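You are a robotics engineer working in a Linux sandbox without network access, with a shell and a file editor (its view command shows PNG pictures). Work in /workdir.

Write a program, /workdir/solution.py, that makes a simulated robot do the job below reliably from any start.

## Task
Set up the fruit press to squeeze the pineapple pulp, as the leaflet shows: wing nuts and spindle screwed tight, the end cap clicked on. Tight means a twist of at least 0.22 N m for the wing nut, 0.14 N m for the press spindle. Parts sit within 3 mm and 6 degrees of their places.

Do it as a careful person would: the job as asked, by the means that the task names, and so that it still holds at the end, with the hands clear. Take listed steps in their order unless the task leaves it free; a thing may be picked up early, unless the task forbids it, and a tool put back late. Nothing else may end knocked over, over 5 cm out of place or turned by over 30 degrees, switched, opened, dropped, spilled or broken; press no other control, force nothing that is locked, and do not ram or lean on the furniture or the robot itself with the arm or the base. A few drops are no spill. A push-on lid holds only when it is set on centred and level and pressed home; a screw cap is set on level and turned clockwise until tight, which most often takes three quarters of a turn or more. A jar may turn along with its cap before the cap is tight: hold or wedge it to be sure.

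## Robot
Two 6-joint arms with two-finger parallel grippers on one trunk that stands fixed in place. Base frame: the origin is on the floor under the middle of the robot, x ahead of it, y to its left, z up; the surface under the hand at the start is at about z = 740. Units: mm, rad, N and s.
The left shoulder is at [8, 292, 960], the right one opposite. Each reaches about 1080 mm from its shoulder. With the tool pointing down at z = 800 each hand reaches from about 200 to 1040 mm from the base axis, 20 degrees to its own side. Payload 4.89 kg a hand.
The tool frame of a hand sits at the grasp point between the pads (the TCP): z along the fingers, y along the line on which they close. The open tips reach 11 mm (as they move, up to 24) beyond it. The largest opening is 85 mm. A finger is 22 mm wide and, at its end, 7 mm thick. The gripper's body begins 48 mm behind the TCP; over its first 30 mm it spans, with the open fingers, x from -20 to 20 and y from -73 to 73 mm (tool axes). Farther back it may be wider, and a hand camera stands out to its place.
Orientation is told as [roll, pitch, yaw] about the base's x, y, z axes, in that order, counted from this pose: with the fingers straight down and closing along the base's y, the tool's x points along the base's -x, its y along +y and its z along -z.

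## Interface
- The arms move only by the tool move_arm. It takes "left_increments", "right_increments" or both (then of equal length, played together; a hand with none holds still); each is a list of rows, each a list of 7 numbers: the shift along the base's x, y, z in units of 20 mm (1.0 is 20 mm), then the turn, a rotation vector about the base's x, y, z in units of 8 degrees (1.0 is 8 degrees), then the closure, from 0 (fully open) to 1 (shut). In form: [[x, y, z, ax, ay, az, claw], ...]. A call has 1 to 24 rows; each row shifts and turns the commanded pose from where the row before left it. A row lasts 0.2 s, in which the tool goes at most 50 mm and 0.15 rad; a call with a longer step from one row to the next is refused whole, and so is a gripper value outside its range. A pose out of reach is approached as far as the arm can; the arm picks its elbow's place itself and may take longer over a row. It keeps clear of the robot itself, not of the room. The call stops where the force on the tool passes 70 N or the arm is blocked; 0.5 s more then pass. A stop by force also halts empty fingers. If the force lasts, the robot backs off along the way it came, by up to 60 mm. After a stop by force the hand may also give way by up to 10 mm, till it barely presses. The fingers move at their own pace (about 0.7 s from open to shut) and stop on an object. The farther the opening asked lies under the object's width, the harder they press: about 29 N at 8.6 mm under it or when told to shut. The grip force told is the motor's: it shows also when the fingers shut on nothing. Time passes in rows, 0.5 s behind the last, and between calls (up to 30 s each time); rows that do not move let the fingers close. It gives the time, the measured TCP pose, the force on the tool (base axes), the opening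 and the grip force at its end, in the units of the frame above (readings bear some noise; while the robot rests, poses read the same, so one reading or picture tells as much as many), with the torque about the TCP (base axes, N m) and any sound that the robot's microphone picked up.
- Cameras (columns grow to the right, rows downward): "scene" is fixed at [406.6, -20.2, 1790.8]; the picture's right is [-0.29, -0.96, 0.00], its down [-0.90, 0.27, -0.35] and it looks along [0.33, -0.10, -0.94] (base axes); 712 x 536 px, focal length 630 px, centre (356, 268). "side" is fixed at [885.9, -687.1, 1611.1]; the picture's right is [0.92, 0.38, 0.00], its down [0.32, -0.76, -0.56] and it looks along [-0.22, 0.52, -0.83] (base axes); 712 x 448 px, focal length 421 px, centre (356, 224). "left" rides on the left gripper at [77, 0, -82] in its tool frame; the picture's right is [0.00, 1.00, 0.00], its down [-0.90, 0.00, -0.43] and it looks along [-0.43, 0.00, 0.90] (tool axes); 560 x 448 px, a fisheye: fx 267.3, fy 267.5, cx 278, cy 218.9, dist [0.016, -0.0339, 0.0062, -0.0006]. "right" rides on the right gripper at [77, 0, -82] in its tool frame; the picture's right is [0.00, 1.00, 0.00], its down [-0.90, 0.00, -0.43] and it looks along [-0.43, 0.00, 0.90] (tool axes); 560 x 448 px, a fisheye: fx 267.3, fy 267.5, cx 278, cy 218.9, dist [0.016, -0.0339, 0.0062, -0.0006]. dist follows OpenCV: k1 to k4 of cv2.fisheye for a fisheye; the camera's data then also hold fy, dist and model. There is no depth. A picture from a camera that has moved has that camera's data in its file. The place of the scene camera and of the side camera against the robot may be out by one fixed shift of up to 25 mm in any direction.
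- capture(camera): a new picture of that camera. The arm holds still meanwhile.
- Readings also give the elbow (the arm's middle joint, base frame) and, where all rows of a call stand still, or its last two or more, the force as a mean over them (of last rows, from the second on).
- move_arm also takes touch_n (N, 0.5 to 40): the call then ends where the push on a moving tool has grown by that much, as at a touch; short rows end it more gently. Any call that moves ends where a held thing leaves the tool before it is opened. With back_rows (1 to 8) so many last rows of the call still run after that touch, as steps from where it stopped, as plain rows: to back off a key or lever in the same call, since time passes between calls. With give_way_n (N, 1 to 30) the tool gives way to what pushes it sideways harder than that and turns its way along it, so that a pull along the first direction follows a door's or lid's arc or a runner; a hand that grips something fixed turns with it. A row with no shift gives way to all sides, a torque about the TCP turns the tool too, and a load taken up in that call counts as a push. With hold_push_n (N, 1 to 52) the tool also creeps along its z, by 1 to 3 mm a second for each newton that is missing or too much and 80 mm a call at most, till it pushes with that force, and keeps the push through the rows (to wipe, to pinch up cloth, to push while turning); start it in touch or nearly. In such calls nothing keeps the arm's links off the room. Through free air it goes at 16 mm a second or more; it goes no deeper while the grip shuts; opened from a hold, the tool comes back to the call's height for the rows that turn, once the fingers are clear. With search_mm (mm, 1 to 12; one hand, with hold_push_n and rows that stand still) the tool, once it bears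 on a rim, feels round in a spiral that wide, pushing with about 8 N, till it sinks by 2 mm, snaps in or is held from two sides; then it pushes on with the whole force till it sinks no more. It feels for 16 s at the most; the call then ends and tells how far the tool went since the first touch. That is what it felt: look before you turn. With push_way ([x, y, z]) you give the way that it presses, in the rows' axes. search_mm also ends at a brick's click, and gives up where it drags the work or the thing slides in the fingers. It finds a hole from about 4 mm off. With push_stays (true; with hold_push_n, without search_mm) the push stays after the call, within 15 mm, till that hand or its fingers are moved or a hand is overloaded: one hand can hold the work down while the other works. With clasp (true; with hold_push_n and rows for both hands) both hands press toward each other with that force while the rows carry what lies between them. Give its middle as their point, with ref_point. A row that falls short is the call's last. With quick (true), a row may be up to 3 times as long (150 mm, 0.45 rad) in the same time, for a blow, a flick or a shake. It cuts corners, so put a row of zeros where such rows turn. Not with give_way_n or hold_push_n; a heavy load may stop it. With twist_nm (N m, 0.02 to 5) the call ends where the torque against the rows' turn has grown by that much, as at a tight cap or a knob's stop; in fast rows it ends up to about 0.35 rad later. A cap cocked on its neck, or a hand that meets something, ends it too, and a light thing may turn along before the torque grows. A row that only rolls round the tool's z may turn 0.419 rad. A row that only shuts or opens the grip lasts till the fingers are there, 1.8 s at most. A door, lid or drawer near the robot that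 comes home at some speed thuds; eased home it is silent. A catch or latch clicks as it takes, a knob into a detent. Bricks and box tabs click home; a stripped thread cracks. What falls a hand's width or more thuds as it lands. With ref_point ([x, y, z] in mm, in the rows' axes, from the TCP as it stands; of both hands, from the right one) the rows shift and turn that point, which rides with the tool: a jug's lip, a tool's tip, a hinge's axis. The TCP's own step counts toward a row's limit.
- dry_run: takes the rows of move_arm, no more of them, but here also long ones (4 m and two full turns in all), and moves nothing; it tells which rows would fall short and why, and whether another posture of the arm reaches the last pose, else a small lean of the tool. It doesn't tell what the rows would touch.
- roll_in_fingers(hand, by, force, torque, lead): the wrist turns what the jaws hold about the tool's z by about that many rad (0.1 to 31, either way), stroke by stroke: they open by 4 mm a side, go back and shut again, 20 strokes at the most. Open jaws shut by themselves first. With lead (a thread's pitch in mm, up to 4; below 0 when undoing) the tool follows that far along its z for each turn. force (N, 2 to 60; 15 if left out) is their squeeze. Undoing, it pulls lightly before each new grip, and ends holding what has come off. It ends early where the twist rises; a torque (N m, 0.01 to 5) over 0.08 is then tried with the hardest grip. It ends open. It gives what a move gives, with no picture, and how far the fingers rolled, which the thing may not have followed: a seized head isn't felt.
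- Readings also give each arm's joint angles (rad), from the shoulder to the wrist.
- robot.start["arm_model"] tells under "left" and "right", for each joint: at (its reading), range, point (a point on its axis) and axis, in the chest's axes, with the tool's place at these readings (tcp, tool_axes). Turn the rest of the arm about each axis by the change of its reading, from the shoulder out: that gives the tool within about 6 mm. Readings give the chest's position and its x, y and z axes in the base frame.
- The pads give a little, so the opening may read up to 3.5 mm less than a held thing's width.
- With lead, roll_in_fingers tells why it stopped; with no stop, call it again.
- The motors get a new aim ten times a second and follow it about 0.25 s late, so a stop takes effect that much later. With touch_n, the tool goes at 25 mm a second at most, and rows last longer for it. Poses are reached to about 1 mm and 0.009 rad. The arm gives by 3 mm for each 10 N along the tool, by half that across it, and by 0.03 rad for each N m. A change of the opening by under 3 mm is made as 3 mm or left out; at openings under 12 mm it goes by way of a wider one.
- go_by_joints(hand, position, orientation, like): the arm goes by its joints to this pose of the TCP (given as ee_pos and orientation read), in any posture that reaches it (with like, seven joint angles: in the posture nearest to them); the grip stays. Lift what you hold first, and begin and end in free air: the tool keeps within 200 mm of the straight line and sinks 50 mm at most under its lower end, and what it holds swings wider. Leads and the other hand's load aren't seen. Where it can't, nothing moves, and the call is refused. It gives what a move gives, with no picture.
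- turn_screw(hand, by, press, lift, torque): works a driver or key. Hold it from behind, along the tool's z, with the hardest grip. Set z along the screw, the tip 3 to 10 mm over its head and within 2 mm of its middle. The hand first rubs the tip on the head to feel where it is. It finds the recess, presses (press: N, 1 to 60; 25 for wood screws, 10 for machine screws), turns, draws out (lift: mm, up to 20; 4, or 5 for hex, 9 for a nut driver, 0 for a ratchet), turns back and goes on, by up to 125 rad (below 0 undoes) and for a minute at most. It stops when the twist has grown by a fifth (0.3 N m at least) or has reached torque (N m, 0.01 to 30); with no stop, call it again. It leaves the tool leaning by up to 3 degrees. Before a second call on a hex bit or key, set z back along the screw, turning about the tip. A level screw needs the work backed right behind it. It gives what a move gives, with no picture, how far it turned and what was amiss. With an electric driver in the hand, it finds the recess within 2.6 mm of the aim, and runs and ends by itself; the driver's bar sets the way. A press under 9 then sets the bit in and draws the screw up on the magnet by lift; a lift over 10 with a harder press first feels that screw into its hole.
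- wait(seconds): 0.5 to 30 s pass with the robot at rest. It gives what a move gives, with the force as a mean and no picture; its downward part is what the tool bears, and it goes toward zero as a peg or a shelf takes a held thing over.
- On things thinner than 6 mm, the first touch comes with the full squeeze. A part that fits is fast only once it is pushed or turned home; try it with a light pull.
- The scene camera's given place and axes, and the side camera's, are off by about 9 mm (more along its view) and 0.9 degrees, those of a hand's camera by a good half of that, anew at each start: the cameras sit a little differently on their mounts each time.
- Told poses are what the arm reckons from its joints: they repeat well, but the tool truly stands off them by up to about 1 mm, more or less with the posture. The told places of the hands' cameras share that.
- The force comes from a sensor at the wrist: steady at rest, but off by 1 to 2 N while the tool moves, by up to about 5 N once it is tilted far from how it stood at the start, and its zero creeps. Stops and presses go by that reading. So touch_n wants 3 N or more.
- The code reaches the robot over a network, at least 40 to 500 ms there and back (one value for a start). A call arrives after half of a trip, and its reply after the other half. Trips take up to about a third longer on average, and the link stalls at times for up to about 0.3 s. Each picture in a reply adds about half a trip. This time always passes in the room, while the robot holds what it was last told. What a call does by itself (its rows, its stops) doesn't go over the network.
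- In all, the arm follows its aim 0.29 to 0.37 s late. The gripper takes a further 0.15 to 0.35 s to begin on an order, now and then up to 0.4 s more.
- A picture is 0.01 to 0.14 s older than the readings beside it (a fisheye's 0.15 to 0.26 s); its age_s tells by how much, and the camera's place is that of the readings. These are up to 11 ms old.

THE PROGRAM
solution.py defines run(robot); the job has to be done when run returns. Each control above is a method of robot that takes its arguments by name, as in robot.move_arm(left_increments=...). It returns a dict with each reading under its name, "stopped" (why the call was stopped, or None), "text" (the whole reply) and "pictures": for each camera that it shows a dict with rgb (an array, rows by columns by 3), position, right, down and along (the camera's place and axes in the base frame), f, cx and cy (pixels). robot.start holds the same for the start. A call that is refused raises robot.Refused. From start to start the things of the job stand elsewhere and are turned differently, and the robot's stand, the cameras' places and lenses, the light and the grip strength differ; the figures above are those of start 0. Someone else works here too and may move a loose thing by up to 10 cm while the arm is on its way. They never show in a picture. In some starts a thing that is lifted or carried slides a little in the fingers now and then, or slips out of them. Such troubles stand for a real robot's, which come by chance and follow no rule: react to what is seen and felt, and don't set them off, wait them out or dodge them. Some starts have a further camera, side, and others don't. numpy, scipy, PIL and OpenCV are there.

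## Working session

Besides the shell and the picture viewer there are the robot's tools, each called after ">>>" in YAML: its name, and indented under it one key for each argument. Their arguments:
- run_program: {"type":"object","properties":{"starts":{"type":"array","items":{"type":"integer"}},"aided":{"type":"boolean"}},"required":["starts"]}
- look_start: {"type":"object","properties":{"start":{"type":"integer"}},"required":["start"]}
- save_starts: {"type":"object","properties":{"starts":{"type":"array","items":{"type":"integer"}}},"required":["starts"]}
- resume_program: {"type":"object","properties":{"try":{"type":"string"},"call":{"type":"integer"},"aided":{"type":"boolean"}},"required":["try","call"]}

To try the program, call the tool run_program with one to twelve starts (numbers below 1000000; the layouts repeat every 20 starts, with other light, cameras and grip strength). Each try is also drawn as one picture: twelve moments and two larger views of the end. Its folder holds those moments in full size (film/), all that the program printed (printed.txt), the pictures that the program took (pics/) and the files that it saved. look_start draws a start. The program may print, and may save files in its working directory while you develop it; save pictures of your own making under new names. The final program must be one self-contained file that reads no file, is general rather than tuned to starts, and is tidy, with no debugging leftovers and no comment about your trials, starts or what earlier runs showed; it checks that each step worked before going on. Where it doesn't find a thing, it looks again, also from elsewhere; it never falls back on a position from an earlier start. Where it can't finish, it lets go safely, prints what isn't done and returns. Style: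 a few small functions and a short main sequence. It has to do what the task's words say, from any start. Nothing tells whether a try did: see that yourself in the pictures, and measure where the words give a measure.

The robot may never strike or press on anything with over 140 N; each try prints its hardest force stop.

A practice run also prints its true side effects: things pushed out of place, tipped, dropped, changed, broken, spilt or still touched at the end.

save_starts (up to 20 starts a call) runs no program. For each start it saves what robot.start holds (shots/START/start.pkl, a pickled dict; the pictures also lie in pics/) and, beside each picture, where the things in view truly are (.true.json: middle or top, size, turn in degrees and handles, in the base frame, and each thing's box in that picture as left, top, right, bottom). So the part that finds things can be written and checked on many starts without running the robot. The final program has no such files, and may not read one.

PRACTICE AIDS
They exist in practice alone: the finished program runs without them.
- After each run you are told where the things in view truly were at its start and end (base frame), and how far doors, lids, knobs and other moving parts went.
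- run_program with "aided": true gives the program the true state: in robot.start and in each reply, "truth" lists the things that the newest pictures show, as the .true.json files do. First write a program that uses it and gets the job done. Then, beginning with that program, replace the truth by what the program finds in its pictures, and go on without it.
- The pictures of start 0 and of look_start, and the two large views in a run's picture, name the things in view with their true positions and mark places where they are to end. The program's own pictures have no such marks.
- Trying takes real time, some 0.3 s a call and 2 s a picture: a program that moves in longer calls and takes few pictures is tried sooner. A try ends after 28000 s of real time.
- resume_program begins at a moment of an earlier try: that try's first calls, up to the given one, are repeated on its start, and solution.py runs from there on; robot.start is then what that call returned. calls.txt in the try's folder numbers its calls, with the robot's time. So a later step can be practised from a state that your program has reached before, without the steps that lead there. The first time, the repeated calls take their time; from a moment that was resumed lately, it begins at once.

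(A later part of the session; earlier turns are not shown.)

```bash
cd /workdir; cat src/a_head.py src/b_parts.py
```

```text
"""Sets up the fruit press in the order of its leaflet.

A pose is [x, y, z, roll, pitch, yaw] in mm and degrees, in the base frame. A part's own frame
stands at the middle of its foot. A hand's own frame stands at the TCP, with z up the wrist, y along
the closing line and x pointing away from the hand camera.
"""
from contextlib import suppress
from dataclasses import dataclass, field
from functools import cache, cached_property

import cv2
import numpy as np
from scipy.optimize import least_squares
from scipy.spatial.transform import Rotation

TABLE = 740.0
DOWN = [0, 0, -1]
CAMERA = (-77, 0, 82)           # in the hand's frame


class Trouble(Exception):
    """The job cannot go on."""


class Setback(Trouble):
    """A try at a step has failed, and can be made again."""


# ---------------------------------------------------------------- poses

def pose(x=0.0, y=0.0, z=0.0, roll=0.0, pitch=0.0, yaw=0.0):
    return np.array([x, y, z, roll, pitch, yaw], float)


def axes(q):
    return Rotation.from_euler("xyz", q[..., 3:], degrees=True).as_matrix()


def angles(matrix):
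    return Rotation.from_matrix(matrix).as_euler("xyz", degrees=True)


def carried(q, points):
    """Points given in the frame q, in the base frame."""
    return np.asarray(points, float) @ axes(q).T + q[:3]


def compose(a, b):
    return np.concatenate([carried(a, b[..., :3]), angles(axes(a) @ axes(b))], -1)


def inverse(q):
    return np.r_[-q[:3] @ axes(q), angles(axes(q).T)]


def wrap(angle, period=360.0):
    return (angle + period / 2) % period - period / 2


def leans(q):
    return abs(q[3:5]).max() > 5


def between(a, b, step=40.0, turn=8.0):
    """Poses from a to b on a straight line, at most step mm and turn degrees apart."""
    rows = np.ceil(max(np.linalg.norm((b - a)[:3]) / step, np.linalg.norm((b - a)[3:]) / turn, 1))
    return list(np.linspace(a, b, int(rows) + 1))


def apart(a, b):
    """Level distance between two poses."""
    return np.hypot(*(a[:2] - b[:2]))


# ---------------------------------------------------------------- the parts

NEAR, FAR = 1, -1


def ring(radius, z, x=0.0, y=0.0, thick=0.0, half=0, arc=(0, 360)):
    """Edge samples: place, direction, radius of the rounding, and the side from which alone it is seen."""
    count = int(np.clip(radius * 3, 16, 90) * (arc[1] - arc[0]) / 360)
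    a = np.radians(arc[0] + (np.arange(count) + 0.5) / count * (arc[1] - arc[0]))
    cos, sin, one = np.cos(a), np.sin(a), np.ones(count)
    return np.c_[x + radius * cos, y + radius * sin, z * one, -sin, cos, 0 * one, thick * one, half * cos, half * sin, 0 * one]


def line(a, b, thick=0.0, facing=(0, 0, 0)):
    a, way = np.array(a, float), np.subtract(b, a)
    count = int(np.clip(np.linalg.norm(way) / 2, 3, 40))
    share = (np.arange(count)[:, None] + 0.5) / count
    return np.c_[a + way * share, np.tile([*way / np.linalg.norm(way), thick, *facing], (count, 1))]


def rod(radius, low, high, x=0.0, y=0.0):
    return np.vstack([line((x, y, low), (x, y, high), side * radius) for side in (-1, 1)])


def path(z, *corners):
    return np.vstack([line((*a, z), (*b, z)) for a, b in zip(corners, corners[1:])])


def oblong(a, b, z):
    return path(z, (-a, -b), (a, -b), (a, b), (-a, b), (-a, -b))


def moved(edges, q):
    """The edges at the pose q, or at each of many poses."""
    turn = np.swapaxes(axes(q), -1, -2)
    place = edges[:, :3] @ turn + q[..., None, :3]
    return np.concatenate([place, edges[:, 3:6] @ turn, place[..., :1] * 0 + edges[:, 6:7], edges[:, 7:] @ turn], -1)


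@dataclass
class Grip:
    """Where the fingers take a part, in its own frame."""
    width: float                # of the part between the pads
    gap: float                  # opening on the way to it
    height: float               # at which the pads' middle line meets it
    floor: float                # lowest that a fingertip may go
    spots: tuple = tuple((0, 0, yaw) for yaw in range(0, 360, 15))
    squeeze: float = 12.0       # opening asked, under the width
    play: tuple = (9, 0, 9, 0, 0, 0)                # how far it may shift and turn between the pads


@dataclass(eq=False)
class Part:
    name: str
    outline: list               # edges that are seen from above
    blocks: list                # x, y, half length, half width, corner radius, top
    period: float = 0           # turn after which it looks the same; 0 if it is round
    grip: Grip = None
    holds: list = field(default_factory=list)       # parts that lie ready on it, with their poses
    floors: tuple = ()          # heights at which a small thing can come to rest on it

    @cached_property
    def size(self):
        return np.linalg.norm(self.edges[:, :2], axis=1).max()

    @cached_property
    def edges(self):
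        return np.vstack(self.outline + [moved(part.edges, q) for part, q in self.holds])


def on_wall(radius, turns):
    return tuple((radius * np.sin(np.radians(t)), -radius * np.cos(np.radians(t)), t + flip)
                 for t in turns for flip in (0, 180))


ALONG = ((0, 0, 0), (0, 0, 180))
ACROSS = tuple((0, 0, yaw) for yaw in (90, -90, 80, -80, 100, -100))
FRAME = Part("frame",
             [oblong(109.3, 69.2, 69), path(3, (-36.3, -90), (-36.3, -137.3), (36.3, -137.3), (36.3, -90)), ring(27, 9, y=-104),
              *[edge for x in (-90, 90) for edge in (rod(7.2, 80, 195, x), rod(4, 206, 232, x), ring(3, 236, x),
                                                     ring(7.5, 200, x), ring(11.2, 70.3, x))],
              *[ring(3.2, 76, x, y) for x in (-49.5, 49.5) for y in (-49.5, 49.5)]],
             [(0, 0, 111, 70, 0, 69), (90, 0, 0, 0, 8, 240), (-90, 0, 0, 0, 8, 240)], 360, floors=(6, 70))
GLASS = Part("glass", [ring(27, 50), ring(24, 50), ring(20.5, 5.3), ring(23.2, 0, half=NEAR),
                       *[rod(23.2 + 0.076 * (z + 6), z, z + 12) for z in (1, 13, 25, 37)]],
             [(0, 0, 0, 0, 27, 50)], 0, Grip(54, 78, 42, 24))
PAN = Part("pan",
           [*[ring(radius, z, half=half, arc=(-78, 258))
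              for radius, z, half in ((65, 26, 0), (62, 26, 0), (64.8, 0.4, NEAR), (62, 4, FAR))],
            *[line((x, -68, 17.5), (x, -95, 17.5)) for x in (-13.4, -10.7, 10.7, 13.4)], line((-9, -97, 4), (9, -97, 4)),
            *[moved(oblong(5, 1.8, 12), compose(pose(yaw=yaw), pose(y=46.2))) for yaw in range(0, 360, 60)]],
           [(0, 0, 0, 0, 65, 26), (0, -80, 12, 17, 0, 18)], 360,
           Grip(3, 15, 18, 10, on_wall(63.5, (180, 158, -158, 28, -28)), play=(9, 0, 9, 4, 5, 7)), floors=(4,))
PULP = Part("pulp", [ring(23.7, 30.4, thick=4, half=FAR), ring(24.1, 7.4, thick=4, half=NEAR), rod(28.7, 8, 28)],
            [(0, 0, 0, 0, 29, 36)], 0, Grip(58, 76, 20, 9, squeeze=4))
SLEEVE = Part("sleeve", [ring(40, 70), ring(36.9, 70), rod(40.3, 5, 65), ring(40, 0.3, half=NEAR)],
              [(0, 0, 0, 0, 40, 70)], 0, Grip(80, 85, 59, 46))
PISTON = Part("piston", [ring(35.3, 7.5), ring(12.5, 45.3), rod(13, 12, 42), ring(35.3, 0.3, half=NEAR), ring(12.6, 8.2, half=NEAR)],
              [(0, 0, 0, 0, 36, 8), (0, 0, 0, 0, 13, 46)], 0, Grip(26, 44, 37, 26), floors=(8,))
BAR = Part("crossbar", [oblong(107.8, 15.7, 17.6), ring(14, 24), ring(6.5, 24), ring(4.8, 17.6, -90), ring(4.8, 17.6, 90)],
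           [(0, 0, 108, 16, 0, 18), (0, 0, 0, 0, 14, 24)], 180,
           Grip(32, 48, 10, 2.5, ALONG, play=(9, 0, 9, 0, 6, 0)), floors=(18,))
WASHER = Part("washer", [ring(12, 4.2), ring(4.3, 4.2), ring(12.1, 0, half=NEAR)],
              [(0, 0, 0, 0, 12, 4)], 0, Grip(24, 38, 2, -1.5, ACROSS))
NUT = Part("wing nut",
           [ring(9.1, 11), ring(4.1, 11), ring(9, 0.2, half=NEAR),
            *[line((x * a, y, za), (x * b, y, zb), facing=(0, y * (za < 12), 0)) for x in (-1, 1) for y in (-1.7, 1.7)
              for a, za, b, zb in ((10, 13, 16, 20), (16.5, 20.5, 21, 20.5), (21, 11, 21, 20), (13, 2.5, 21, 11))]],
           [(0, 0, 17, 0, 4, 21), (0, 0, 0, 0, 9, 11)], 180, Grip(18, 34, 7, 2.5, ALONG))
SPINDLE = Part("spindle", [ring(14.7, 84.2), rod(15, 66, 84), rod(5.9, 88, 100), rod(3.9, 103, 110), ring(3, 112),
                           ring(14.5, 66, half=NEAR), ring(5.5, 101.5, half=NEAR), rod(4.5, 40, 62)],
               [(0, 0, 0, 0, 6, 112), (0, 0, 0, 0, 15, 85)], 0, Grip(30, 48, 76, 66))
WHEEL = Part("wheel", [ring(41.2, 6.6, thick=5.2), ring(41.2, 6.6, thick=-5.2), ring(13, 16.4), ring(6.3, 16.4)],
             [(0, 0, 0, 0, 47, 16)], 0, Grip(26, 40, 13, 9, play=(9, 0, 9, 0, 6, 0)))
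CAP = Part("cap", [ring(6, 19), rod(10.3, 1, 12), ring(10.3, 14.7, half=FAR), ring(10.3, 0, half=NEAR)],
           [(0, 0, 0, 0, 11, 19)], 0, Grip(21, 36, 11, 4))

SAUCER = Part("saucer", [ring(55, 15)], [(0, 0, 0, 0, 55, 16)], 0, holds=[(PULP, pose(z=5))], floors=(5,))
BLOCK = Part("block", [oblong(30, 30, 45)], [(0, 0, 30, 30, 0, 45)], 90, holds=[(SPINDLE, pose(z=5))], floors=(5, 45))
BOARD = Part("board", [oblong(125, 35, 8)], [(0, 0, 125, 35, 0, 8)], 360,
             holds=[(WASHER, pose(-100, 0, 16)), (WASHER, pose(-50, 0, 16)), (NUT, pose(5, 0, 8, yaw=90)),
                    (NUT, pose(55, 0, 8, yaw=90)), (CAP, pose(102, 0, 8))], floors=(8, 16))


def obstacles(things, margin=0):
    """Upright blocks (x, y, cos, sin, half length, half width, radius, foot, top) of (part, pose) pairs."""
    return np.array([(*carried(q, (x, y, 0))[:2], *axes(q)[:2, 0], a, b, r + margin, q[2], q[2] + top)
                     for part, q in things for x, y, a, b, r, top in part.blocks]).reshape(-1, 9)


def outside(blocks, x, y):
    """Level distance of the places x, y from each block; below 0 within its outline."""
    bx, by, cos, sin, a, b, r = blocks.T[:7]
    along, across = abs((x - bx) * cos + (y - by) * sin) - a, abs((y - by) * cos - (x - bx) * sin) - b
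    return np.hypot(np.maximum(along, 0), np.maximum(across, 0)) + np.minimum(np.maximum(along, across), 0) - r


@dataclass
class Step:
    part: Part
    support: Part
    seat: np.ndarray            # the part's pose in the support's frame
    lead: float                 # how far the part slides down before it sits
    short: float = 3.0          # if it stops this far over its seat or less, it has not caught on a rim
    thread: float = 0.0         # the last stretch of the lead, which it is screwed down
    pitch: float = 0.0
    torque: float = 0.0


STEPS = [Step(GLASS, FRAME, pose(0, -104, 6), 4, short=2),
         Step(PAN, FRAME, pose(z=70), 8),
         Step(PULP, PAN, pose(z=4), 8, short=7),
         Step(SLEEVE, PAN, pose(z=4), 38),
         Step(PISTON, SLEEVE, pose(z=36), 34, short=7),
         Step(BAR, FRAME, pose(z=200), 36),
         *[Step(WASHER, FRAME, pose(x, 0, 218), 18, short=6) for x in (-90, 90)],
         *[Step(NUT, FRAME, pose(x, 0, 222), 14, thread=9, pitch=1.25, torque=0.36) for x in (-90, 90)],
         Step(SPINDLE, BAR, pose(z=-42), 66, thread=10, pitch=1.75, torque=0.25),
         Step(WHEEL, SPINDLE, pose(z=84.5), 28),
         Step(CAP, SPINDLE, pose(z=101), 11)]
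```

```bash
cd /workdir; cat src/c_vision.py src/d_hand.py
```

```text
# ---------------------------------------------------------------- seeing

def fingertip(opening):
    """How far the fingers reach beyond the TCP."""
    return np.sqrt(57.15 ** 2 - (opening / 2 - 5) ** 2) - 32.1


def corners(xs, ys, zs):
    return np.array([(x, y, z) for x in xs for y in ys for z in zs], float)


class View:
    """A picture from a hand camera, with what the fingers hide masked out."""

    def __init__(self, picture, hand, q, opening):
        self.picture, self.hand, self.q = picture, hand, q
        self.blocks = obstacles([])
        self.rgb = picture["rgb"].astype(np.float32)
        self.told = Rotation.from_matrix(np.array([picture[way] for way in ("right", "down", "along")]).T).as_matrix()
        rows, columns = np.indices(self.rgb.shape[:2])
        self.free = (np.hypot(columns - picture["cx"], rows - picture["cy"]) < 272).astype(np.uint8)
        self.free[:3] = self.free[362:] = 0
        y, z = opening / 2, -fingertip(opening)
        for side in (-1, 1):
            self.hide(carried(q, corners((-12, 12), (side * (y - 1), side * (y + 14)), (z - 1, z + 40))))
            self.hide(carried(q, np.vstack([corners((-19, 19), (side * (y - 1), side * (y + 34)), (z + 38,)),
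                                            corners((-21, 21), (side * 5, side * 76), (70,))])))

    def hide(self, points):
        cv2.fillConvexPoly(self.free, cv2.convexHull(np.round(self.project(points)).astype(np.int32)), 0)

    @property
    def eye(self):
        return carried(self.q, CAMERA) + self.told @ self.hand.mount[:3]

    def project(self, points):
        v = (points - self.eye) @ (self.told @ axes(self.hand.mount))
        off_axis = np.hypot(v[..., 0], v[..., 1]) + 1e-9
        angle = np.arctan2(off_axis, v[..., 2])
        bent = angle * np.polyval([*self.picture["dist"][::-1], 1], np.minimum(angle, 1.4) ** 2)
        focal = self.picture["f"], self.picture["fy"]
        return v[..., :2] * (bent / off_axis)[..., None] * focal + (self.picture["cx"], self.picture["cy"])

    def outline(self, edges):
        """Where the edges lie in space, with round things' outlines as this camera sees them."""
        aside = np.cross(edges[..., 3:6], self.eye - edges[..., :3])
        return edges[..., :3] + aside * edges[..., 6:7] / (np.linalg.norm(aside, axis=-1, keepdims=True) + 1e-9)

    def meet(self, edges):
        """For each edge sample: its point, its pixel, its direction in the picture, and whether it faces the camera."""
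        points = self.outline(edges)
        pixels = self.project(points)
        along = self.project(points + 0.1 * edges[..., 3:6]) - pixels
        along /= np.linalg.norm(along, axis=-1, keepdims=True) + 1e-9
        return points, pixels, along, (edges[..., 7:] * (self.eye - points)).sum(-1) >= 0

    def covered(self, points):
        """Which of the points have a block in front of them. Wide round blocks are open at the top."""
        (x, y, z), (radius, foot, top) = points.T[:, :, None], self.blocks.T[6:]
        way = np.clip((np.linspace(foot, top, 8)[:, None] - z) / (self.eye[2] - z), 0, 1)
        crossed = outside(self.blocks, x + way * (self.eye[0] - x), y + way * (self.eye[1] - y)) < 1
        gap = outside(self.blocks, x, y)
        behind = np.where((gap > 2.5) | (z < foot - 1), crossed.any(0), (gap < -2.5) & (radius > 30) & ~crossed[-1])
        return (behind & (z < top - 1)).any(1)

    def sample(self, image, pixels):
        return cv2.remap(image, pixels.astype(np.float32), None, cv2.INTER_LINEAR)


def directions(image):
    """Each pixel's edge direction as a complex number of twice its angle, of size 1 at a clear edge."""
    image = cv2.GaussianBlur(image, (0, 0), 0.7)
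    doubled = -(((cv2.Sobel(image, -1, 1, 0) + 1j * cv2.Sobel(image, -1, 0, 1)) / 8) ** 2).sum(2)
    return doubled / (abs(doubled) + 40)


def rate(views, edges, poses):
    """How well the edges lie on the pictures' edges, for each of many poses."""
    edges = edges[::len(edges) // 100 + 1]
    fields = [np.dstack([field.real, field.imag]) for field in (directions(view.rgb) for view in views)]
    scores = []
    for batch in np.array_split(poses, len(poses) // 2000 + 1):
        placed, total, count = moved(edges, batch), 0, 0
        for view, field in zip(views, fields):
            _, pixels, along, facing = view.meet(placed)
            seen = view.sample(view.free, pixels) * facing
            (x, y), (real, imag) = along.T, view.sample(field, pixels).T
            total, count = total + (seen * (real * (x * x - y * y) + imag * 2 * x * y).T).sum(1), count + seen.sum(1)
        scores.append(total / np.maximum(count, 0.4 * len(edges) * len(views)))
    return np.concatenate(scores)


def grain(views, xs, ys, z):
    """Edge directions on a level plane, as a mean over the views."""
    plane = np.dstack([*np.meshgrid(xs, ys), np.full((len(ys), len(xs)), z)])
    total, weights = 0, 0.3
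    for view in views:
        pixels = view.project(plane)
        steep = (view.eye[2] - z) / np.linalg.norm(plane - view.eye, axis=2)
        weight = cv2.erode(view.sample(view.free, pixels), np.ones((3, 3))) * np.clip(4 * steep - 2, 0, 1)
        total, weights = total + weight * directions(view.sample(view.rgb, pixels)), weights + weight
    return total / weights


def search(views, part, near, spread, cell, turns, count=1):
    """The best places for the part within spread of near, each with the best of the turns, best first."""
    edges = moved(part.edges[::len(part.edges) // 120 + 1], turns)
    edges[..., :3] += edges[..., 6:7] * np.cross(edges[..., 3:6], (0, 0, 1))
    pad, half = int(abs(edges[..., :2]).max() / cell) + 2, (np.array(spread) / cell).astype(int)
    xs, ys = (near[i] + cell * np.arange(-half[i] - pad, half[i] + pad + 1) for i in (0, 1))
    level = cache(lambda z: grain(views, xs, ys, near[2] + z * cell))
    match = cache(lambda z, way: (level(z) * np.exp(-1j * way * np.pi / 6)).real.astype(np.float32))
    (columns, rows), best, which = 2 * half + 1, -1, 0
    for i, turned in enumerate(edges):
        flat = turned[abs(turned[:, 5]) < 0.8]
        cells = np.round(flat[:, :3] / cell).astype(int) + (pad, pad, 0)
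        ways = np.round(np.arctan2(flat[:, 4], flat[:, 3]) * 12 / np.pi).astype(int) % 12
        score = sum(match(z, way)[y:y + rows, x:x + columns] for (x, y, z), way in zip(cells.tolist(), ways.tolist()))
        score /= np.sqrt(len(flat) * len(turned))
        best, which = np.maximum(best, score), np.where(score > best, i, which)
    x, y = np.meshgrid(xs[pad:-pad], ys[pad:-pad])
    found = []
    for _ in range(count):
        at = np.unravel_index(best.argmax(), best.shape)
        found.append((best[at], turns[which[at]] + pose(x[at], y[at], near[2])))
        best[np.hypot(x - x[at], y - y[at]) < max(part.size / 2, 10)] = -1
    return found


def spins(yaws):
    return np.array([pose(yaw=yaw) for yaw in yaws])


def trace(view, edges, width):
    """For each edge sample, the picture's edge within width pixels: place, normal, seen at all, found."""
    points, pixels, along, facing = view.meet(edges)
    normal = np.c_[along[:, 1], -along[:, 0]]
    steps = np.arange(-width - 0.75, width + 0.76, 0.25)
    across = pixels[:, None] + normal[:, None] * steps[:, None]
    before, middle, after = (view.sample(view.rgb, across + k * along[:, None]) for k in (-1, 0, 1))
    profile = (before + middle + after) / 3
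    slope = np.linalg.norm(profile[:, 4:] - profile[:, :-4], axis=2)
    lengthwise = np.linalg.norm(after - before, axis=2)[:, 3:-3] / 2
    left, here, right, steps = slope[:, :-2], slope[:, 1:-1], slope[:, 2:], steps[3:-3]
    peak = (here > left) & (here >= right) & (here > 5) & (here > 1.5 * lengthwise)
    merit = peak * np.sqrt(np.minimum(here, 50)) * np.exp(-0.5 * (steps / width) ** 2)
    at = np.arange(len(edges)), merit.argmax(1)
    shift = steps[at[1]] + 0.125 * (left[at] - right[at]) / np.minimum(left[at] - 2 * here[at] + right[at], -1e-6) * peak[at]
    seen = (view.sample(view.free, across).min(1) > 0) & facing & ~view.covered(points)
    return pixels + normal * shift[:, None], normal, seen, seen & peak[at]


def misfits(views, edges, traces):
    return np.concatenate([((view.project(view.outline(edges)) - pixels) * normal).sum(1)[found]
                           for view, (pixels, normal, _, found) in zip(views, traces)])


def refine(views, edges, q, leeway, widths=(4, 2.5, 1.5, 1.5)):
    """Fits the edges to the views, from the pose q. Gives the pose and the share of edges that agree.

    The leeway tells how far q may be off, along and about its own axes.
    """
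    spans = np.diag(leeway)[np.flatnonzero(leeway)]
    x = np.zeros(len(spans))

    def placed(x):
        return moved(edges, compose(q, x @ spans))

    for width in widths:
        traces = [trace(view, placed(x), width) for view in views]
        fit = least_squares(lambda x: np.r_[misfits(views, placed(x), traces), 0.3 * x], x,
                            loss="cauchy", f_scale=width / 4, max_nfev=12)
        x = fit.x
    seen = sum(t[2].sum() for t in traces)
    return compose(q, x @ spans), (abs(fit.fun[:-len(x)]) < 0.8).sum() / max(seen, 0.3 * len(edges))


def explore(views, edges, q, spread):
    """Like refine, for a pose that may be further off than the edges lie apart. The nearer of equal fits wins."""
    random, spread = np.random.default_rng(0), np.array(spread)
    tried = random.normal(0, 0.5, (4000, 6))
    for size in (0.15, 0.06, 0):
        best = tried[np.argsort(-rate(views, edges, compose(q, tried * spread)))[:24]]
        tried = np.repeat(best, 50, 0) + random.normal(0, size, (1200, 6))
    fits = [refine(views, edges, compose(q, x * spread), spread / 3, (2.5, 1.5, 1.5)) for x in (np.zeros(6), *best[::8])]
    return max(fits, key=lambda fit: fit[1] - 0.015 * np.linalg.norm(fit[0][:3] - q[:3]))


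def sightings(views, part, near, spread, turn=180):
    """Where the part may stand within spread mm and turn degrees of near: merit, pose and share for each."""
    spread = np.broadcast_to(spread, 2)
    cell = float(np.clip(max(part.size / 80, spread.max() / 100), 1, 2))
    turn = min(turn, part.period / 2)
    yaws = near[5] + np.linspace(-turn, turn, 2 * int(np.radians(turn) * part.size / cell / 2 + 0.9) + 1)
    places = search(views, part, near, spread, cell, spins(yaws), 4)
    if spread.max() < 20:
        places = [places[0], (places[0][0], near)]
    fits = [refine(views, part.edges, q, (3, 3, 0, 0, 0, 3 * (part.period > 0))) for _, q in places]
    return [(score + share, q, share) for (score, _), (q, share) in zip(places, fits)]


def locate(views, part, near, spread, turn=180, least=0.5):
    """The pose of the part within spread mm and turn degrees of near, or None."""
    _, q, share = max(sightings(views, part, near, spread, turn), key=lambda sighting: sighting[0])
    return q if share >= least else None


def calibrate(hand, views, frame):
    """Finds how the hand's camera sits on its mount from views of the frame. Gives the frame's pose."""
    edges, leeway = FRAME.edges, np.array([8, 8, 8, 1, 1, 1])
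    guesses = [search([view], FRAME, frame, (20, 20), 2.5, spins(frame[5] + np.arange(-3, 4, 1.5)))[0][1] for view in views]
    guesses = [refine([view], edges, q, (5, 5, 5, 0, 0, 2))[0] for view, q in zip(views, guesses)]
    traces = [trace(view, moved(edges, q), 2) for view, q in zip(views, guesses)]

    def residuals(x):
        hand.mount = x[:6] * leeway
        return np.r_[misfits(views, moved(edges, frame + pose(x[6], x[7], yaw=x[8])), traces), 0.3 * x[:6]]

    x = np.r_[hand.mount / leeway, 0, 0, 0]
    for width in (4, 2.5, 2, 1.5, 1.5):
        x = least_squares(residuals, x, loss="cauchy", f_scale=width / 4, max_nfev=15).x
        residuals(x)
        found = frame + pose(x[6], x[7], yaw=x[8])
        traces = [trace(view, moved(edges, found), min(width, 2.5)) for view in views]
    return found


# ---------------------------------------------------------------- arms

class Hand:
    def __init__(self, robot, name):
        self.robot, self.name = robot, name
        self.side = 1 if name == "left" else -1
        self.shoulder = np.array([60.0, 420.0 * self.side, 960.0])
        self.reply = robot.start
        self.asked = 85.0
        self.heard = ""                 # sounds since it last took hold of something
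        self.mount = pose()             # how the camera sits off its told place
        self.load = self.hold = None    # the thing in the fingers, and its pose in the hand's frame

    def read(self, what):
        return np.array(self.reply[f"{self.name}_{what}"], float)

    @property
    def pose(self):
        return self.unwound(np.r_[self.read("ee_pos"), np.degrees(self.read("orientation"))])

    def heading(self, point):
        """Direction of the arm's plane when its wrist is over the point."""
        x, y = point[:2] - self.shoulder[:2]
        return np.degrees(np.arctan2(y, x) + self.side * np.arcsin(134 / max(np.hypot(x, y), 135)))

    def unwound(self, q):
        """The same pose, with the yaw inside the range of the last joint."""
        return np.r_[q[:5], self.heading(q) + wrap(q[5] - self.heading(q))]

    def joints(self, q):
        """Middle of the wrist and the forearm's end, for a hand at q."""
        up = axes(q)[:, 2]
        wrist = q[:3] + 242 * up
        turn = np.radians(self.heading(wrist))
        across = np.array([-np.sin(turn), np.cos(turn), 0])
        out = np.cross(across, up)
        return wrist, wrist - 100 * out / np.linalg.norm(out) + 134 * self.side * across

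    def slack(self, q):
        """Reach that is left over at q."""
        return 816 - np.linalg.norm(self.joints(q)[1] - self.shoulder)

    def raised(self, q, z):
        """q at the height z, drawn towards the shoulder as far as the reach demands."""
        q = np.r_[q[:2], z, q[3:]]
        inward = (self.shoulder[:2] - q[:2]) / apart(self.shoulder, q)
        for _ in range(3):
            q[:2] += inward * max(0, 8 - self.slack(q))
        return q

    def play(self, poses, rest=0, **options):
        """Runs the rows that lead along the poses. Tells why it stopped, if it did."""
        claw = float(np.clip(1 - self.asked / 85, 0, 1))
        rows = []
        for a, b in zip(poses, poses[1:]):
            turn = Rotation.from_matrix(axes(b) @ axes(a).T).as_rotvec(degrees=True)
            rows.append([*((b - a)[:3] / 20).tolist(), *(turn / 8).tolist(), claw])
        rows += [[0.0] * 6 + [claw]] * rest
        for i in range(0, len(rows), 24):
            self.reply = self.robot.move_arm(**{f"{self.name}_increments": rows[i:i + 24]}, **options)
            self.heard += " ".join(line for line in self.reply["text"].splitlines() if "heard" in line)
            if self.load and "left the tool" in (self.reply["stopped"] or ""):
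                self.lose_load()
            if self.reply["stopped"]:
                break
        return self.reply["stopped"]

    def move(self, *goals, step=40.0, turn=8.0, rest=1, **options):
        """Goes through the goals on straight lines, by at most step mm and turn degrees a row."""
        poses = [self.pose]
        for goal in goals:
            poses += between(poses[-1], goal, step, turn)[1:]
        return self.play(poses, rest, **options)

    def go(self, *goals, **options):
        """A move through free air, which has to arrive."""
        stopped = self.move(*goals, **options)
        miss = self.pose - goals[-1]
        if stopped or np.linalg.norm(miss[:3]) > 4 or np.abs(wrap(miss[3:])).max() > 3:
            raise Setback(f"the {self.name} hand did not arrive ({stopped or 'out of reach'})")

    def grip(self, opening):
        self.asked = opening
        self.play([], rest=1)
        return self.read("opening")

    def look(self):
        picture = self.robot.capture(camera=self.name)["pictures"][self.name]
        return View(picture, self, self.pose, self.read("opening"))

    def take(self, thing, hold):
        self.load, self.hold, self.heard = thing, hold, ""

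    def lose_load(self):
        thing, self.load = self.load, None
        thing.q, thing.lost = pose(*compose(self.pose, self.hold)[:2], TABLE), True
        raise Setback(f"the {thing.part.name} has slipped out of the fingers")

    def check_load(self):
        if self.read("opening") < self.asked + 1.2:
            self.lose_load()

    def release(self):
        thing, self.load = self.load, None
        thing.q = pose(*compose(self.pose, self.hold)[:3], yaw=compose(self.pose, self.hold)[5])
        self.grip(min(85, 10 + (42 if thing.part is NUT else thing.part.grip.width)))

    def back_off(self, rise):
        self.move(self.raised(self.pose, self.pose[2] + rise / 2), self.raised(self.pose, self.pose[2] + rise), step=15, rest=2)

    def way_up(self, q, height):
        levels = np.linspace(q[2], max(height, q[2]), 5)
        return [q] + [self.raised(q, z) for z in levels[1:] if z > q[2] + 1]

    def travel(self, goal, height):
        """To the goal, by way of the height unless it lies nearly straight above or below."""
        way = self.way_up(self.pose, height)[1:] + self.way_up(goal, height)[::-1]
        near = apart(self.pose, goal) < 15 and abs(self.pose[3:] - goal[3:]).max() < 10
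        self.go(*([goal] if near else way), rest=2)

    def clears(self, q, blocks):
        """Whether the hand at q and its load pass over the blocks."""
        part, foot = self.load.part, compose(q, self.hold)
        under = blocks[outside(blocks, *foot[:2]) < part.size + 25]
        return foot[2] > under[:, 8].max(initial=TABLE) + 20 and gaps(self, q, hand_balls(part.grip.width), blocks).min() > 12

    def carry(self, goal, blocks, height):
        """To the goal, lifting the load no sooner and no higher than the blocks on its way demand."""
        way, z, route = between(self.pose, goal), self.pose[2], []
        for a, b in zip(way, way[1:]):
            while z < height and not (self.clears(self.raised(a, z), blocks) and self.clears(self.raised(b, z), blocks)):
                z += 10
            route.append(self.raised(a, z))
        self.go(*route, *self.way_up(goal, z)[::-1], rest=2)
```

```bash
cd /workdir; cat src/e_plan.py src/f_bench.py
```

```text
# ---------------------------------------------------------------- choosing a grasp

def hand_balls(opening):
    """Balls (x, y, z, radius) that cover the gripper and its camera."""
    y, z = opening / 2, -fingertip(opening)
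    finger = [(4, y + 6, z + 7, 7), (-4, y + 6, z + 7, 7), (0, y + 6, z + 24, 11),
              (0, y + 20, z + 55, 15), (0, 54, 72, 18), (0, 15, 70, 22)]
    mirrored = [(bx, -by, bz, r) for bx, by, bz, r in finger]
    return np.array(finger + mirrored + [(40, 0, 98, 24), (0, 0, 128, 44), (-81, 0, 96, 23)])


def beside(blocks, q):
    """The blocks that stand beside a part at q, and neither under it nor on its axis."""
    return blocks[(blocks[:, 8] > q[2] + 3) & (np.hypot(*(blocks[:, :2] - q[:2]).T) > 6)]


def gaps(hand, q, balls, blocks):
    """Free distance from each ball of the hand and the arm's end to the nearest block."""
    wrist, forearm = hand.joints(q)
    back = (hand.shoulder - forearm) / np.linalg.norm(hand.shoulder - forearm)
    arm = [wrist, (wrist + forearm) / 2, forearm, forearm + 100 * back, forearm + 200 * back]
    x, y, z = np.vstack([carried(q, balls[:, :3]), arm]).T[:, :, None]
    distance = np.hypot(np.maximum(outside(blocks, x, y), 0), np.maximum(z - blocks[:, 8], 0))
    return distance.min(1, initial=999) - np.r_[balls[:, 3], [55] * len(arm)]


def awkwardness(hand, q, rise, balls, blocks):
    """Cost of coming straight down to q from rise above it."""
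    twist = abs(q[5] - hand.heading(q))
    cost = twist / 90 + 1000 * (twist > 160) + max(0, 22 - hand.slack(q + pose(z=rise))) ** 2 / 10
    if cost < 1000:
        for via in hand.way_up(q, 1040)[:4]:
            cost += (np.maximum(0, 14 - gaps(hand, via, balls, blocks)) ** 2).sum() / 40
    return cost


def grasp(grip, spot, lean):
    """The hand's pose in the part's frame."""
    sin, cos = np.sin(np.radians(lean)), np.cos(np.radians(lean))
    beyond = (grip.height - grip.floor - 11 * abs(sin)) / cos
    return compose(pose(spot[0], spot[1], grip.height, 0, -lean, spot[2]), pose(z=fingertip(grip.width) - beyond))


def stroke(step, lean):
    """How far one stroke turns a screwed part. A leaning hand keeps its reach only over a short one."""
    return 0 if not step.thread else 90 if lean else step.part.period or 300


def swung(q, centre, angle):
    """The pose q, turned about the upright line through centre."""
    return np.r_[carried(pose(*centre[:3], yaw=angle), q[:3] - centre[:3]), q[3:5], q[5] + angle]


def grasp_options(hand, lean, step, start, seat, blocks):
    """Yields the cost, the hand's pose on the part, and the part's final yaw for each way to do the step."""
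    part, balls = step.part, hand_balls(step.part.grip.gap)
    any_yaw = part.period == 0 or step.thread
    at_start, at_seat = beside(blocks, start), beside(blocks, seat)
    grasps = [grasp(part.grip, spot, lean) for spot in part.grip.spots]
    picks = sorted(((awkwardness(hand, hand.unwound(compose(start, g)), 45, balls, at_start), i)
                    for i, g in enumerate(grasps)))
    for cost, i in picks[:1 if any_yaw else None]:
        for yaw in seat[5] + np.arange(0, 360, 15 if any_yaw else part.period):
            q = hand.unwound(compose(np.r_[seat[:5], yaw], grasps[i]))
            costs = [awkwardness(hand, q, step.lead + 8, balls, at_seat)]
            if step.thread:
                costs += [awkwardness(hand, swung(q, seat, -stroke(step, lean) * share), 12, balls, at_seat)
                          for share in (0.5, 1)]
            yield cost + max(costs), grasps[i], yaw


def choose_grasp(hands, step, start, seat, blocks):
    """The hand, its pose on the part and the part's final yaw, or None. It leans only to gain reach or room."""
    best = (np.inf,)
    for lean in (0, 8, -8, 15, -15, 22, -22, 28, -28):
        toll = 4 + abs(lean) / 4 if lean else 0
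        for hand in hands:
            for cost, g, yaw in grasp_options(hand, lean, step, start, seat, blocks) if toll < best[0] else ():
                crossing = 2 * (hand.side * start[1] < 0)
                best = min(best, (cost + toll + crossing, hand, g, yaw), key=lambda option: option[0])
    return best[1:] if best[0] < 300 else None


# ---------------------------------------------------------------- what lies where

@dataclass(eq=False)
class Thing:
    part: Part
    q: np.ndarray
    fitted: bool = False
    lost: bool = False          # it is somewhere near q


class Bench:
    """The two hands, and the things as they were last seen."""

    def __init__(self, robot):
        self.robot = robot
        self.hands = [Hand(robot, "left"), Hand(robot, "right")]
        self.things = []

    def first(self, part, fitted):
        return next(thing for thing in self.things if thing.part is part and thing.fitted == fitted)

    def seat(self, step):
        return compose(self.first(step.support, True).q, step.seat)

    def blocks(self, but=None, margin=0):
        """What stands in the way, with a margin round the things that are loose."""
        return np.vstack([obstacles([])] + [obstacles([(thing.part, thing.q)], margin * (not thing.fitted))
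                                            for thing in self.things if thing is not but])

    def headroom(self, hand):
        """Height at which the hand and its load pass over everything."""
        top = max([TABLE + 240] + [thing.q[2] + block[5] for thing in self.things for block in thing.part.blocks
                                   if thing is not hand.load])
        return max(TABLE + 300, top + 12 + (28 if hand.load is None else max(28, -hand.hold[2])))

    def travel(self, hand, goal):
        """Takes the hand to the goal, with the other one out of the way."""
        for other in self.hands:
            if other is not hand:
                self.park(other)
        if hand.load:
            hand.carry(goal, self.blocks(hand.load, margin=100), self.headroom(hand))
        else:
            hand.travel(goal, self.headroom(hand))

    def park(self, hand):
        spot = pose(430, 480 * hand.side, TABLE + 340)
        if apart(hand.pose, spot) > 10:
            hand.travel(spot, self.headroom(hand))

    def look(self, hand):
        view = hand.look()
        view.blocks = self.blocks(hand.load)
        return view

    def look_from(self, hand, q):
        self.travel(hand, hand.raised(q, self.headroom(hand)))
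        return self.look(hand)

    def look_around(self, hand, place, offset=25):
        """Views of a place from three sides."""
        turns = hand.heading(place) + np.array([-120, 0, 120])
        return [self.look_from(hand, compose(pose(*place[:2], yaw=turn), pose(x=offset))) for turn in turns]

    def scan(self, hand, yaw=0):
        """Views of the hand's half of the table."""
        return [self.look_from(hand, pose(x, y * hand.side, yaw=yaw * hand.side))
                for x, y in ((540, 400), (790, 400), (790, 120), (540, 120))]

    def find_frame(self, hand):
        """Finds the frame and calibrates the hand's camera on it. Gives its pose and all views taken."""
        for yaw in (0, -70, 70):
            views = self.scan(hand, yaw)
            _, rough = search(views, FRAME, pose(700, 0, TABLE), (300, 330), 4, spins(range(0, 360, 3)))[0]
            close = self.look_around(hand, rough)
            frame = calibrate(hand, close + [view for view in views if apart(view.q, rough) < 330], rough)
            if locate(close, FRAME, frame, 3, 1, least=0.5) is not None:
                return frame, views + close
        raise Trouble("the frame is not to be seen")

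    def survey(self):
        (_, views), (frame, more) = (self.find_frame(hand) for hand in self.hands)
        self.things = [Thing(FRAME, frame, True)]
        missing, views = [GLASS, PAN, SAUCER, SLEEVE, PISTON, BAR, BOARD, BLOCK, WHEEL], views + more
        for yaw in (-70, 70, None):
            for part in list(missing):
                q = locate(views, part, pose(690, -50, TABLE), (350, 620), least=0.47)
                if q is not None:
                    missing.remove(part)
                    self.things += [Thing(part, q)] + [Thing(held, compose(q, at)) for held, at in part.holds]
            if not missing or yaw is None:
                break
            views = [view for hand in self.hands for view in self.scan(hand, yaw)]
        if missing:
            raise Trouble("not to be seen: " + ", ".join(part.name for part in missing))

    def floors(self, thing):
        """Heights at which the thing may have come to rest."""
        return {TABLE, thing.q[2]} | {other.q[2] + z for other in self.things for z in other.part.floors
                                      if other is not thing and apart(other.q, thing.q) < other.part.size + 150}

    def guesses(self, thing):
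        """Yields where the thing may be: where it was, then what is seen near by, then all over the table."""
        if not thing.lost:
            yield thing.q
        others = [other.q for other in self.things if other is not thing and other.part.grip
                  and (other.part is thing.part or not other.fitted)]
        for wide in (False, True):
            if wide:
                views = [view for hand in self.hands for view in self.scan(hand, -70)]
                seen = sightings(views, thing.part, pose(690, -50, TABLE), (350, 620))
            else:
                views = self.look_around(self.hands[int(thing.q[1] < 0)], thing.q)
                seen = [sighting for z in self.floors(thing)
                        for sighting in sightings(views, thing.part, pose(*thing.q[:2], z), 140)]
            seen = [s for s in seen if s[2] > 0.4 and all(apart(s[1], other) > 20 for other in others)]
            yield from (q for _, q, _ in sorted(seen, key=lambda s: -s[0])[:3])

    def remeasure(self, views, support):
        """Updates the frame, what is fitted to it, and the support. Tells whether the frame was seen."""
        frame = self.first(FRAME, True)
        q = locate(views, FRAME, frame.q, 8, 3)
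        if q is None:
            q = locate(views, FRAME, frame.q, 130, 40)
        if q is None:
            return False
        shift = compose(q, inverse(frame.q))
        for thing in self.things:
            if thing.fitted:
                thing.q = compose(shift, thing.q)
        if support is not FRAME:
            thing = self.first(support, True)
            q, share = refine(views, support.edges, thing.q, (1, 1, 0, 0, 0, 0.5 * (support.period > 0)), (2, 1.5))
            if share > 0.5 and apart(q, thing.q) < 2:
                thing.q = q
        return True
```

```bash
cd /workdir; cat src/g_steps.py
```

```text
# ---------------------------------------------------------------- doing a step

def approach(bench, step, thing):
    """Finds the thing and brings a hand over it. Gives the hand, its pose on the thing, and the thing's final yaw."""
    for guess in bench.guesses(thing):
        plan = choose_grasp(bench.hands, step, guess, bench.seat(step), bench.blocks(thing))
        if plan:
            hand, on_part, _ = plan
            hand.asked = step.part.grip.gap
            goal = hand.unwound(compose(guess, on_part))
            bench.travel(hand, hand.raised(goal, goal[2] + 58))
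            q = locate([bench.look(hand)], step.part, guess, 8, 6, least=0.48)
            if q is not None:
                thing.q, thing.lost = q, False
                return plan
    raise Trouble(f"the {step.part.name} is not to be seen within reach")


def pick(bench, hand, thing, on_part):
    """Takes hold of the thing and lifts it."""
    grip, goal = thing.part.grip, hand.unwound(compose(thing.q, on_part))
    hand.go(goal + pose(z=34))
    hand.move(goal, step=5, touch_n=6)
    if hand.pose[2] > goal[2] + 2:
        raise Setback(f"the fingers met something on the way to the {thing.part.name}")
    width = hand.grip(max(0, grip.width - grip.squeeze))
    hand.take(thing, np.r_[compose(inverse(hand.pose), thing.q)[0], inverse(on_part)[1:]])
    share = measure_hold(hand, bench.look(hand))
    if abs(width - grip.width) > min(4, grip.width - 1.2) or thing.part in (PAN, BAR) and share < 0.42:
        hand.load = None
        hand.grip(grip.gap)
        raise Setback(f"the fingers missed the {thing.part.name}")
    hand.move(goal + pose(z=12), goal + pose(z=45), step=12, rest=0)


def measure_hold(hand, view):
    """Sees whether the load has shifted in the fingers, and masks it out of the view. Tells how clear it is."""
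    part = hand.load.part
    on_pads = compose(pose(z=fingertip(part.grip.width) - 8), hand.hold)
    edges, pads = moved(part.edges, on_pads), compose(view.q, pose(z=8 - fingertip(part.grip.width)))
    _, unmoved = refine([view], edges, pads, np.array(part.grip.play) / 18, (2, 1.5))
    q, share = explore([view], edges, pads, part.grip.play)
    if share > 0.55 and (part is PAN or share > unmoved + 0.15 and np.linalg.norm((q - pads)[:3]) > 1.5):
        hand.hold = compose(inverse(view.q), compose(q, on_pads))
    at = compose(view.q, hand.hold)
    x, y, a, b, r, top = part.blocks[0]
    rim = ring(1, 0)[:, :3]
    foot = np.sign(rim) * (a, b, 0) + rim * r + (x, y, 0)
    view.hide(carried(at, np.vstack([foot, foot + (0, 0, top)])))
    view.hide(view.outline(moved(part.edges, at)))
    return share


def seating(bench, hand, step, yaw):
    """The hand's pose that seats its load, turned as near to yaw as the seat allows."""
    seat, period = bench.seat(step), step.part.period
    turn = yaw if period == 0 or step.thread else seat[5] + period * round((yaw - seat[5]) / period)
    return hand.unwound(compose(np.r_[seat[:5], turn], inverse(hand.hold)))


def sight(bench, hand, step, yaw):
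    """Measures the frame with the camera of the loaded hand, from about where that hand is to work."""
    views = []
    for x, y in ((30, 45), (30, -45), (80, 0), (-20, 0)):
        views.append(bench.look_from(hand, hand.unwound(compose(seating(bench, hand, step, yaw), pose(x, y)))))
        hand.check_load()
        measure_hold(hand, views[-1])
        if len(views) > 1 and bench.remeasure(views, step.support):
            return
    raise Setback("the frame is not clear to see")


def aim(bench, hand, step, yaw):
    """Brings the load over its seat, till it is seen to hang there. Gives the hand's pose that seats it."""
    goal = seating(bench, hand, step, yaw)
    for _ in range(3):
        bench.travel(hand, hand.raised(goal, goal[2] + step.lead + 20))
        hand.check_load()
        measure_hold(hand, bench.look(hand))
        before, goal = goal, seating(bench, hand, step, yaw)
        if np.linalg.norm(goal - before) < 2.5:
            break
    return goal


def lower(hand, goal, step, search=4):
    """Lets the load down till it sits, or till it meets its thread. Tells whether it got there."""
    hand.go(goal + pose(z=step.lead + 12), step=6)
    hand.move(goal - pose(z=9), step=3, touch_n=4)
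    if hand.pose[2] > goal[2] + step.thread + step.short:
        hand.play([], rest=3, hold_push_n=8, search_mm=search, push_way=DOWN)
    return hand.pose[2] < goal[2] + step.thread + max(step.short, min(7, step.lead - step.thread - 8))


def twist(hand, axis):
    """Torque on the tool about the upright line through axis."""
    return hand.read("moment")[2] + np.cross(hand.pose[:3] - axis[:3], hand.read("ft_force"))[2] / 1000


def turn_about(hand, q, angle, sink=0.0, **options):
    """Turns the hand, which is at about q, round the axis of its load."""
    rows = int(np.ceil(abs(angle) / (8 if leans(q) else 20)))
    axis = compose(q, hand.hold)
    return hand.play([swung(q, axis, angle * i / rows) - pose(z=sink * i / rows) for i in range(rows + 1)], **options)


def turn_down(hand, step, q, angle, **options):
    """One stroke down the thread, from the pose q. Tells whether the part got tight in it."""
    axis = compose(q, hand.hold)
    idle, end = twist(hand, axis), hand.pose[5] - angle
    while (left := hand.pose[5] - end) > 6:
        here = swung(q, axis, left - angle)
        if not turn_about(hand, here, -left, step.pitch * left / 360, twist_nm=0.45 * step.torque, **options):
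            break
        for count in range(12):
            turn_about(hand, here, -2.5, rest=2)
            if twist(hand, axis) - idle > step.torque:
                return True
            if count >= 5 and twist(hand, axis) - idle < 0.25 * step.torque or hand.pose[5] < end - 14:
                break
    return False


def screw(hand, step, goal):
    """Turns the held part down its thread, stroke by stroke. Tells whether it got tight at the end of it."""
    grip, angle = step.part.grip, stroke(step, leans(goal))
    q, drop = goal, step.pitch * angle / 360
    for count in range(1, int((step.thread + 4 * step.pitch) / drop)):
        start = hand.pose
        tight = turn_down(hand, step, q, angle, **({} if count > 1 else dict(hold_push_n=4, push_way=DOWN)))
        if tight and count * drop > step.thread / 2:
            return True
        end = hand.pose
        axis = compose(start, hand.hold) / 2 + compose(end, hand.hold) / 2
        q = swung(q + pose(*(axis - compose(q, hand.hold))[:2]), axis, end[5] + angle - q[5])
        q[2] = max(goal[2], min(end[2], goal[2] + step.thread - count * drop))
        hand.grip(58 if step.part is NUT else grip.gap)
        turn_about(hand, swung(q, axis, -angle), angle)
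        hand.move(q, rest=0)
        width = 42 if step.part is NUT and count * angle % 180 else grip.width
        hand.grip(width - grip.squeeze)
        hand.check_load()
    return False


def press(hand, goal):
    """Presses the cap home with the shut fingertips, till it snaps."""
    top = compose(goal, hand.hold)[:3] + (0, 0, CAP.blocks[0][5])
    corner = np.array([-9 * np.sign(goal[4]) * leans(goal), 0, -fingertip(0)])
    over = goal + pose(*top - carried(goal, corner))
    hand.go(over + pose(z=14))
    hand.grip(0)
    hand.move(over - pose(z=6), step=2, touch_n=4)
    for force in (20, 35, 52):
        if "snap" not in hand.heard:
            hand.play([], rest=15, hold_push_n=force, push_way=DOWN)
    hand.back_off(20)
    hand.grip(CAP.grip.gap)
    if "snap" not in hand.heard:
        raise Setback("the cap did not click")


def placed(step, q, seat):
    """Whether a part at q sits in its seat."""
    return np.linalg.norm((q - seat)[:3]) < 2.6 and (step.part.period == 0 or abs(wrap(q[5] - seat[5], step.part.period)) < 4)


def confirm(bench, hand, step, thing):
    """Looks from two or three places whether the thing sits where it belongs."""
    views = [bench.look(hand)]
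    for x, y in ((70, 30), (0, -60)):
        views.append(bench.look_from(hand, hand.unwound(compose(views[0].q, pose(x, y)))))
        bench.remeasure(views, step.support)
        q = locate(views, step.part, np.r_[bench.seat(step)[:5], thing.q[5]], 10, 8, least=0.4)
        if q is not None:
            thing.q = q
            if placed(step, q, bench.seat(step)):
                return
    raise Setback(f"the {step.part.name} is not seen in its place")


def insert(bench, hand, step, yaw):
    """Brings the load into its seat, or onto its thread. Gives the hand's pose that seats it."""
    for search in (4, 7, 10):
        if step.part is not GLASS:      # which is kept low, as it would not survive a fall
            sight(bench, hand, step, yaw)
        goal = aim(bench, hand, step, yaw)
        if lower(hand, goal, step, search):
            return goal
        hand.back_off(step.lead + 10)
    raise Setback(f"the {step.part.name} does not go into its place")


def fit(bench, step, thing):
    """One try at a step."""
    hand, on_part, yaw = approach(bench, step, thing)
    if step.part is not CAP and not step.thread and placed(step, thing.q, bench.seat(step)):
        return
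    pick(bench, hand, thing, on_part)
    goal = insert(bench, hand, step, yaw)
    tight = step.thread and screw(hand, step, goal)
    hand.release()
    if step.part is CAP:
        press(hand, goal)
    hand.back_off(55)
    if tight:
        thing.q[:3] = bench.seat(step)[:3]
    elif step.thread:
        raise Trouble(f"the {step.part.name} does not get tight")
    else:
        confirm(bench, hand, step, thing)


def put_down(bench, hand, place):
    """Sets the load down on the table, or in its block."""
    step = Step(hand.load.part, None, place, 40 if hand.load.part is SPINDLE else 8, short=10)
    goal = hand.unwound(compose(place, inverse(hand.hold)))
    bench.travel(hand, hand.raised(goal, goal[2] + step.lead + 20))
    lower(hand, goal, step, search=10)
    hand.release()


def let_go(bench):
    """Puts back what a hand still holds, or else sets it down on the spot, and draws the hands up."""
    for hand in bench.hands:
        with suppress(Setback):
            if hand.load:
                put_down(bench, hand, hand.load.q)
        with suppress(Setback):
            if hand.load:
                hand.move(np.r_[hand.pose[:2], TABLE, hand.pose[3:]], step=5, touch_n=5)
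                hand.release()
        if hand.pose[2] < bench.headroom(hand):
            hand.back_off(50)


def do_step(bench, step):
    thing = bench.first(step.part, False)
    for _ in range(5):
        try:
            fit(bench, step, thing)
            thing.fitted = True
            return
        except Setback as why:
            print(f"Setback: {why}.")
            let_go(bench)
    raise Trouble(f"the {step.part.name} could not be fitted")


def run(robot):
    bench, todo = Bench(robot), list(STEPS)
    try:
        bench.survey()
        while todo:
            do_step(bench, todo[0])
            print(f"The {todo.pop(0).part.name} is in place.")
    except (Trouble, robot.Refused) as why:
        print(f"Stopped: {why}. Not done: {', '.join(step.part.name for step in todo)}.")
        let_go(bench)
    for hand in bench.hands:
        with suppress(Trouble):
            bench.park(hand)
```

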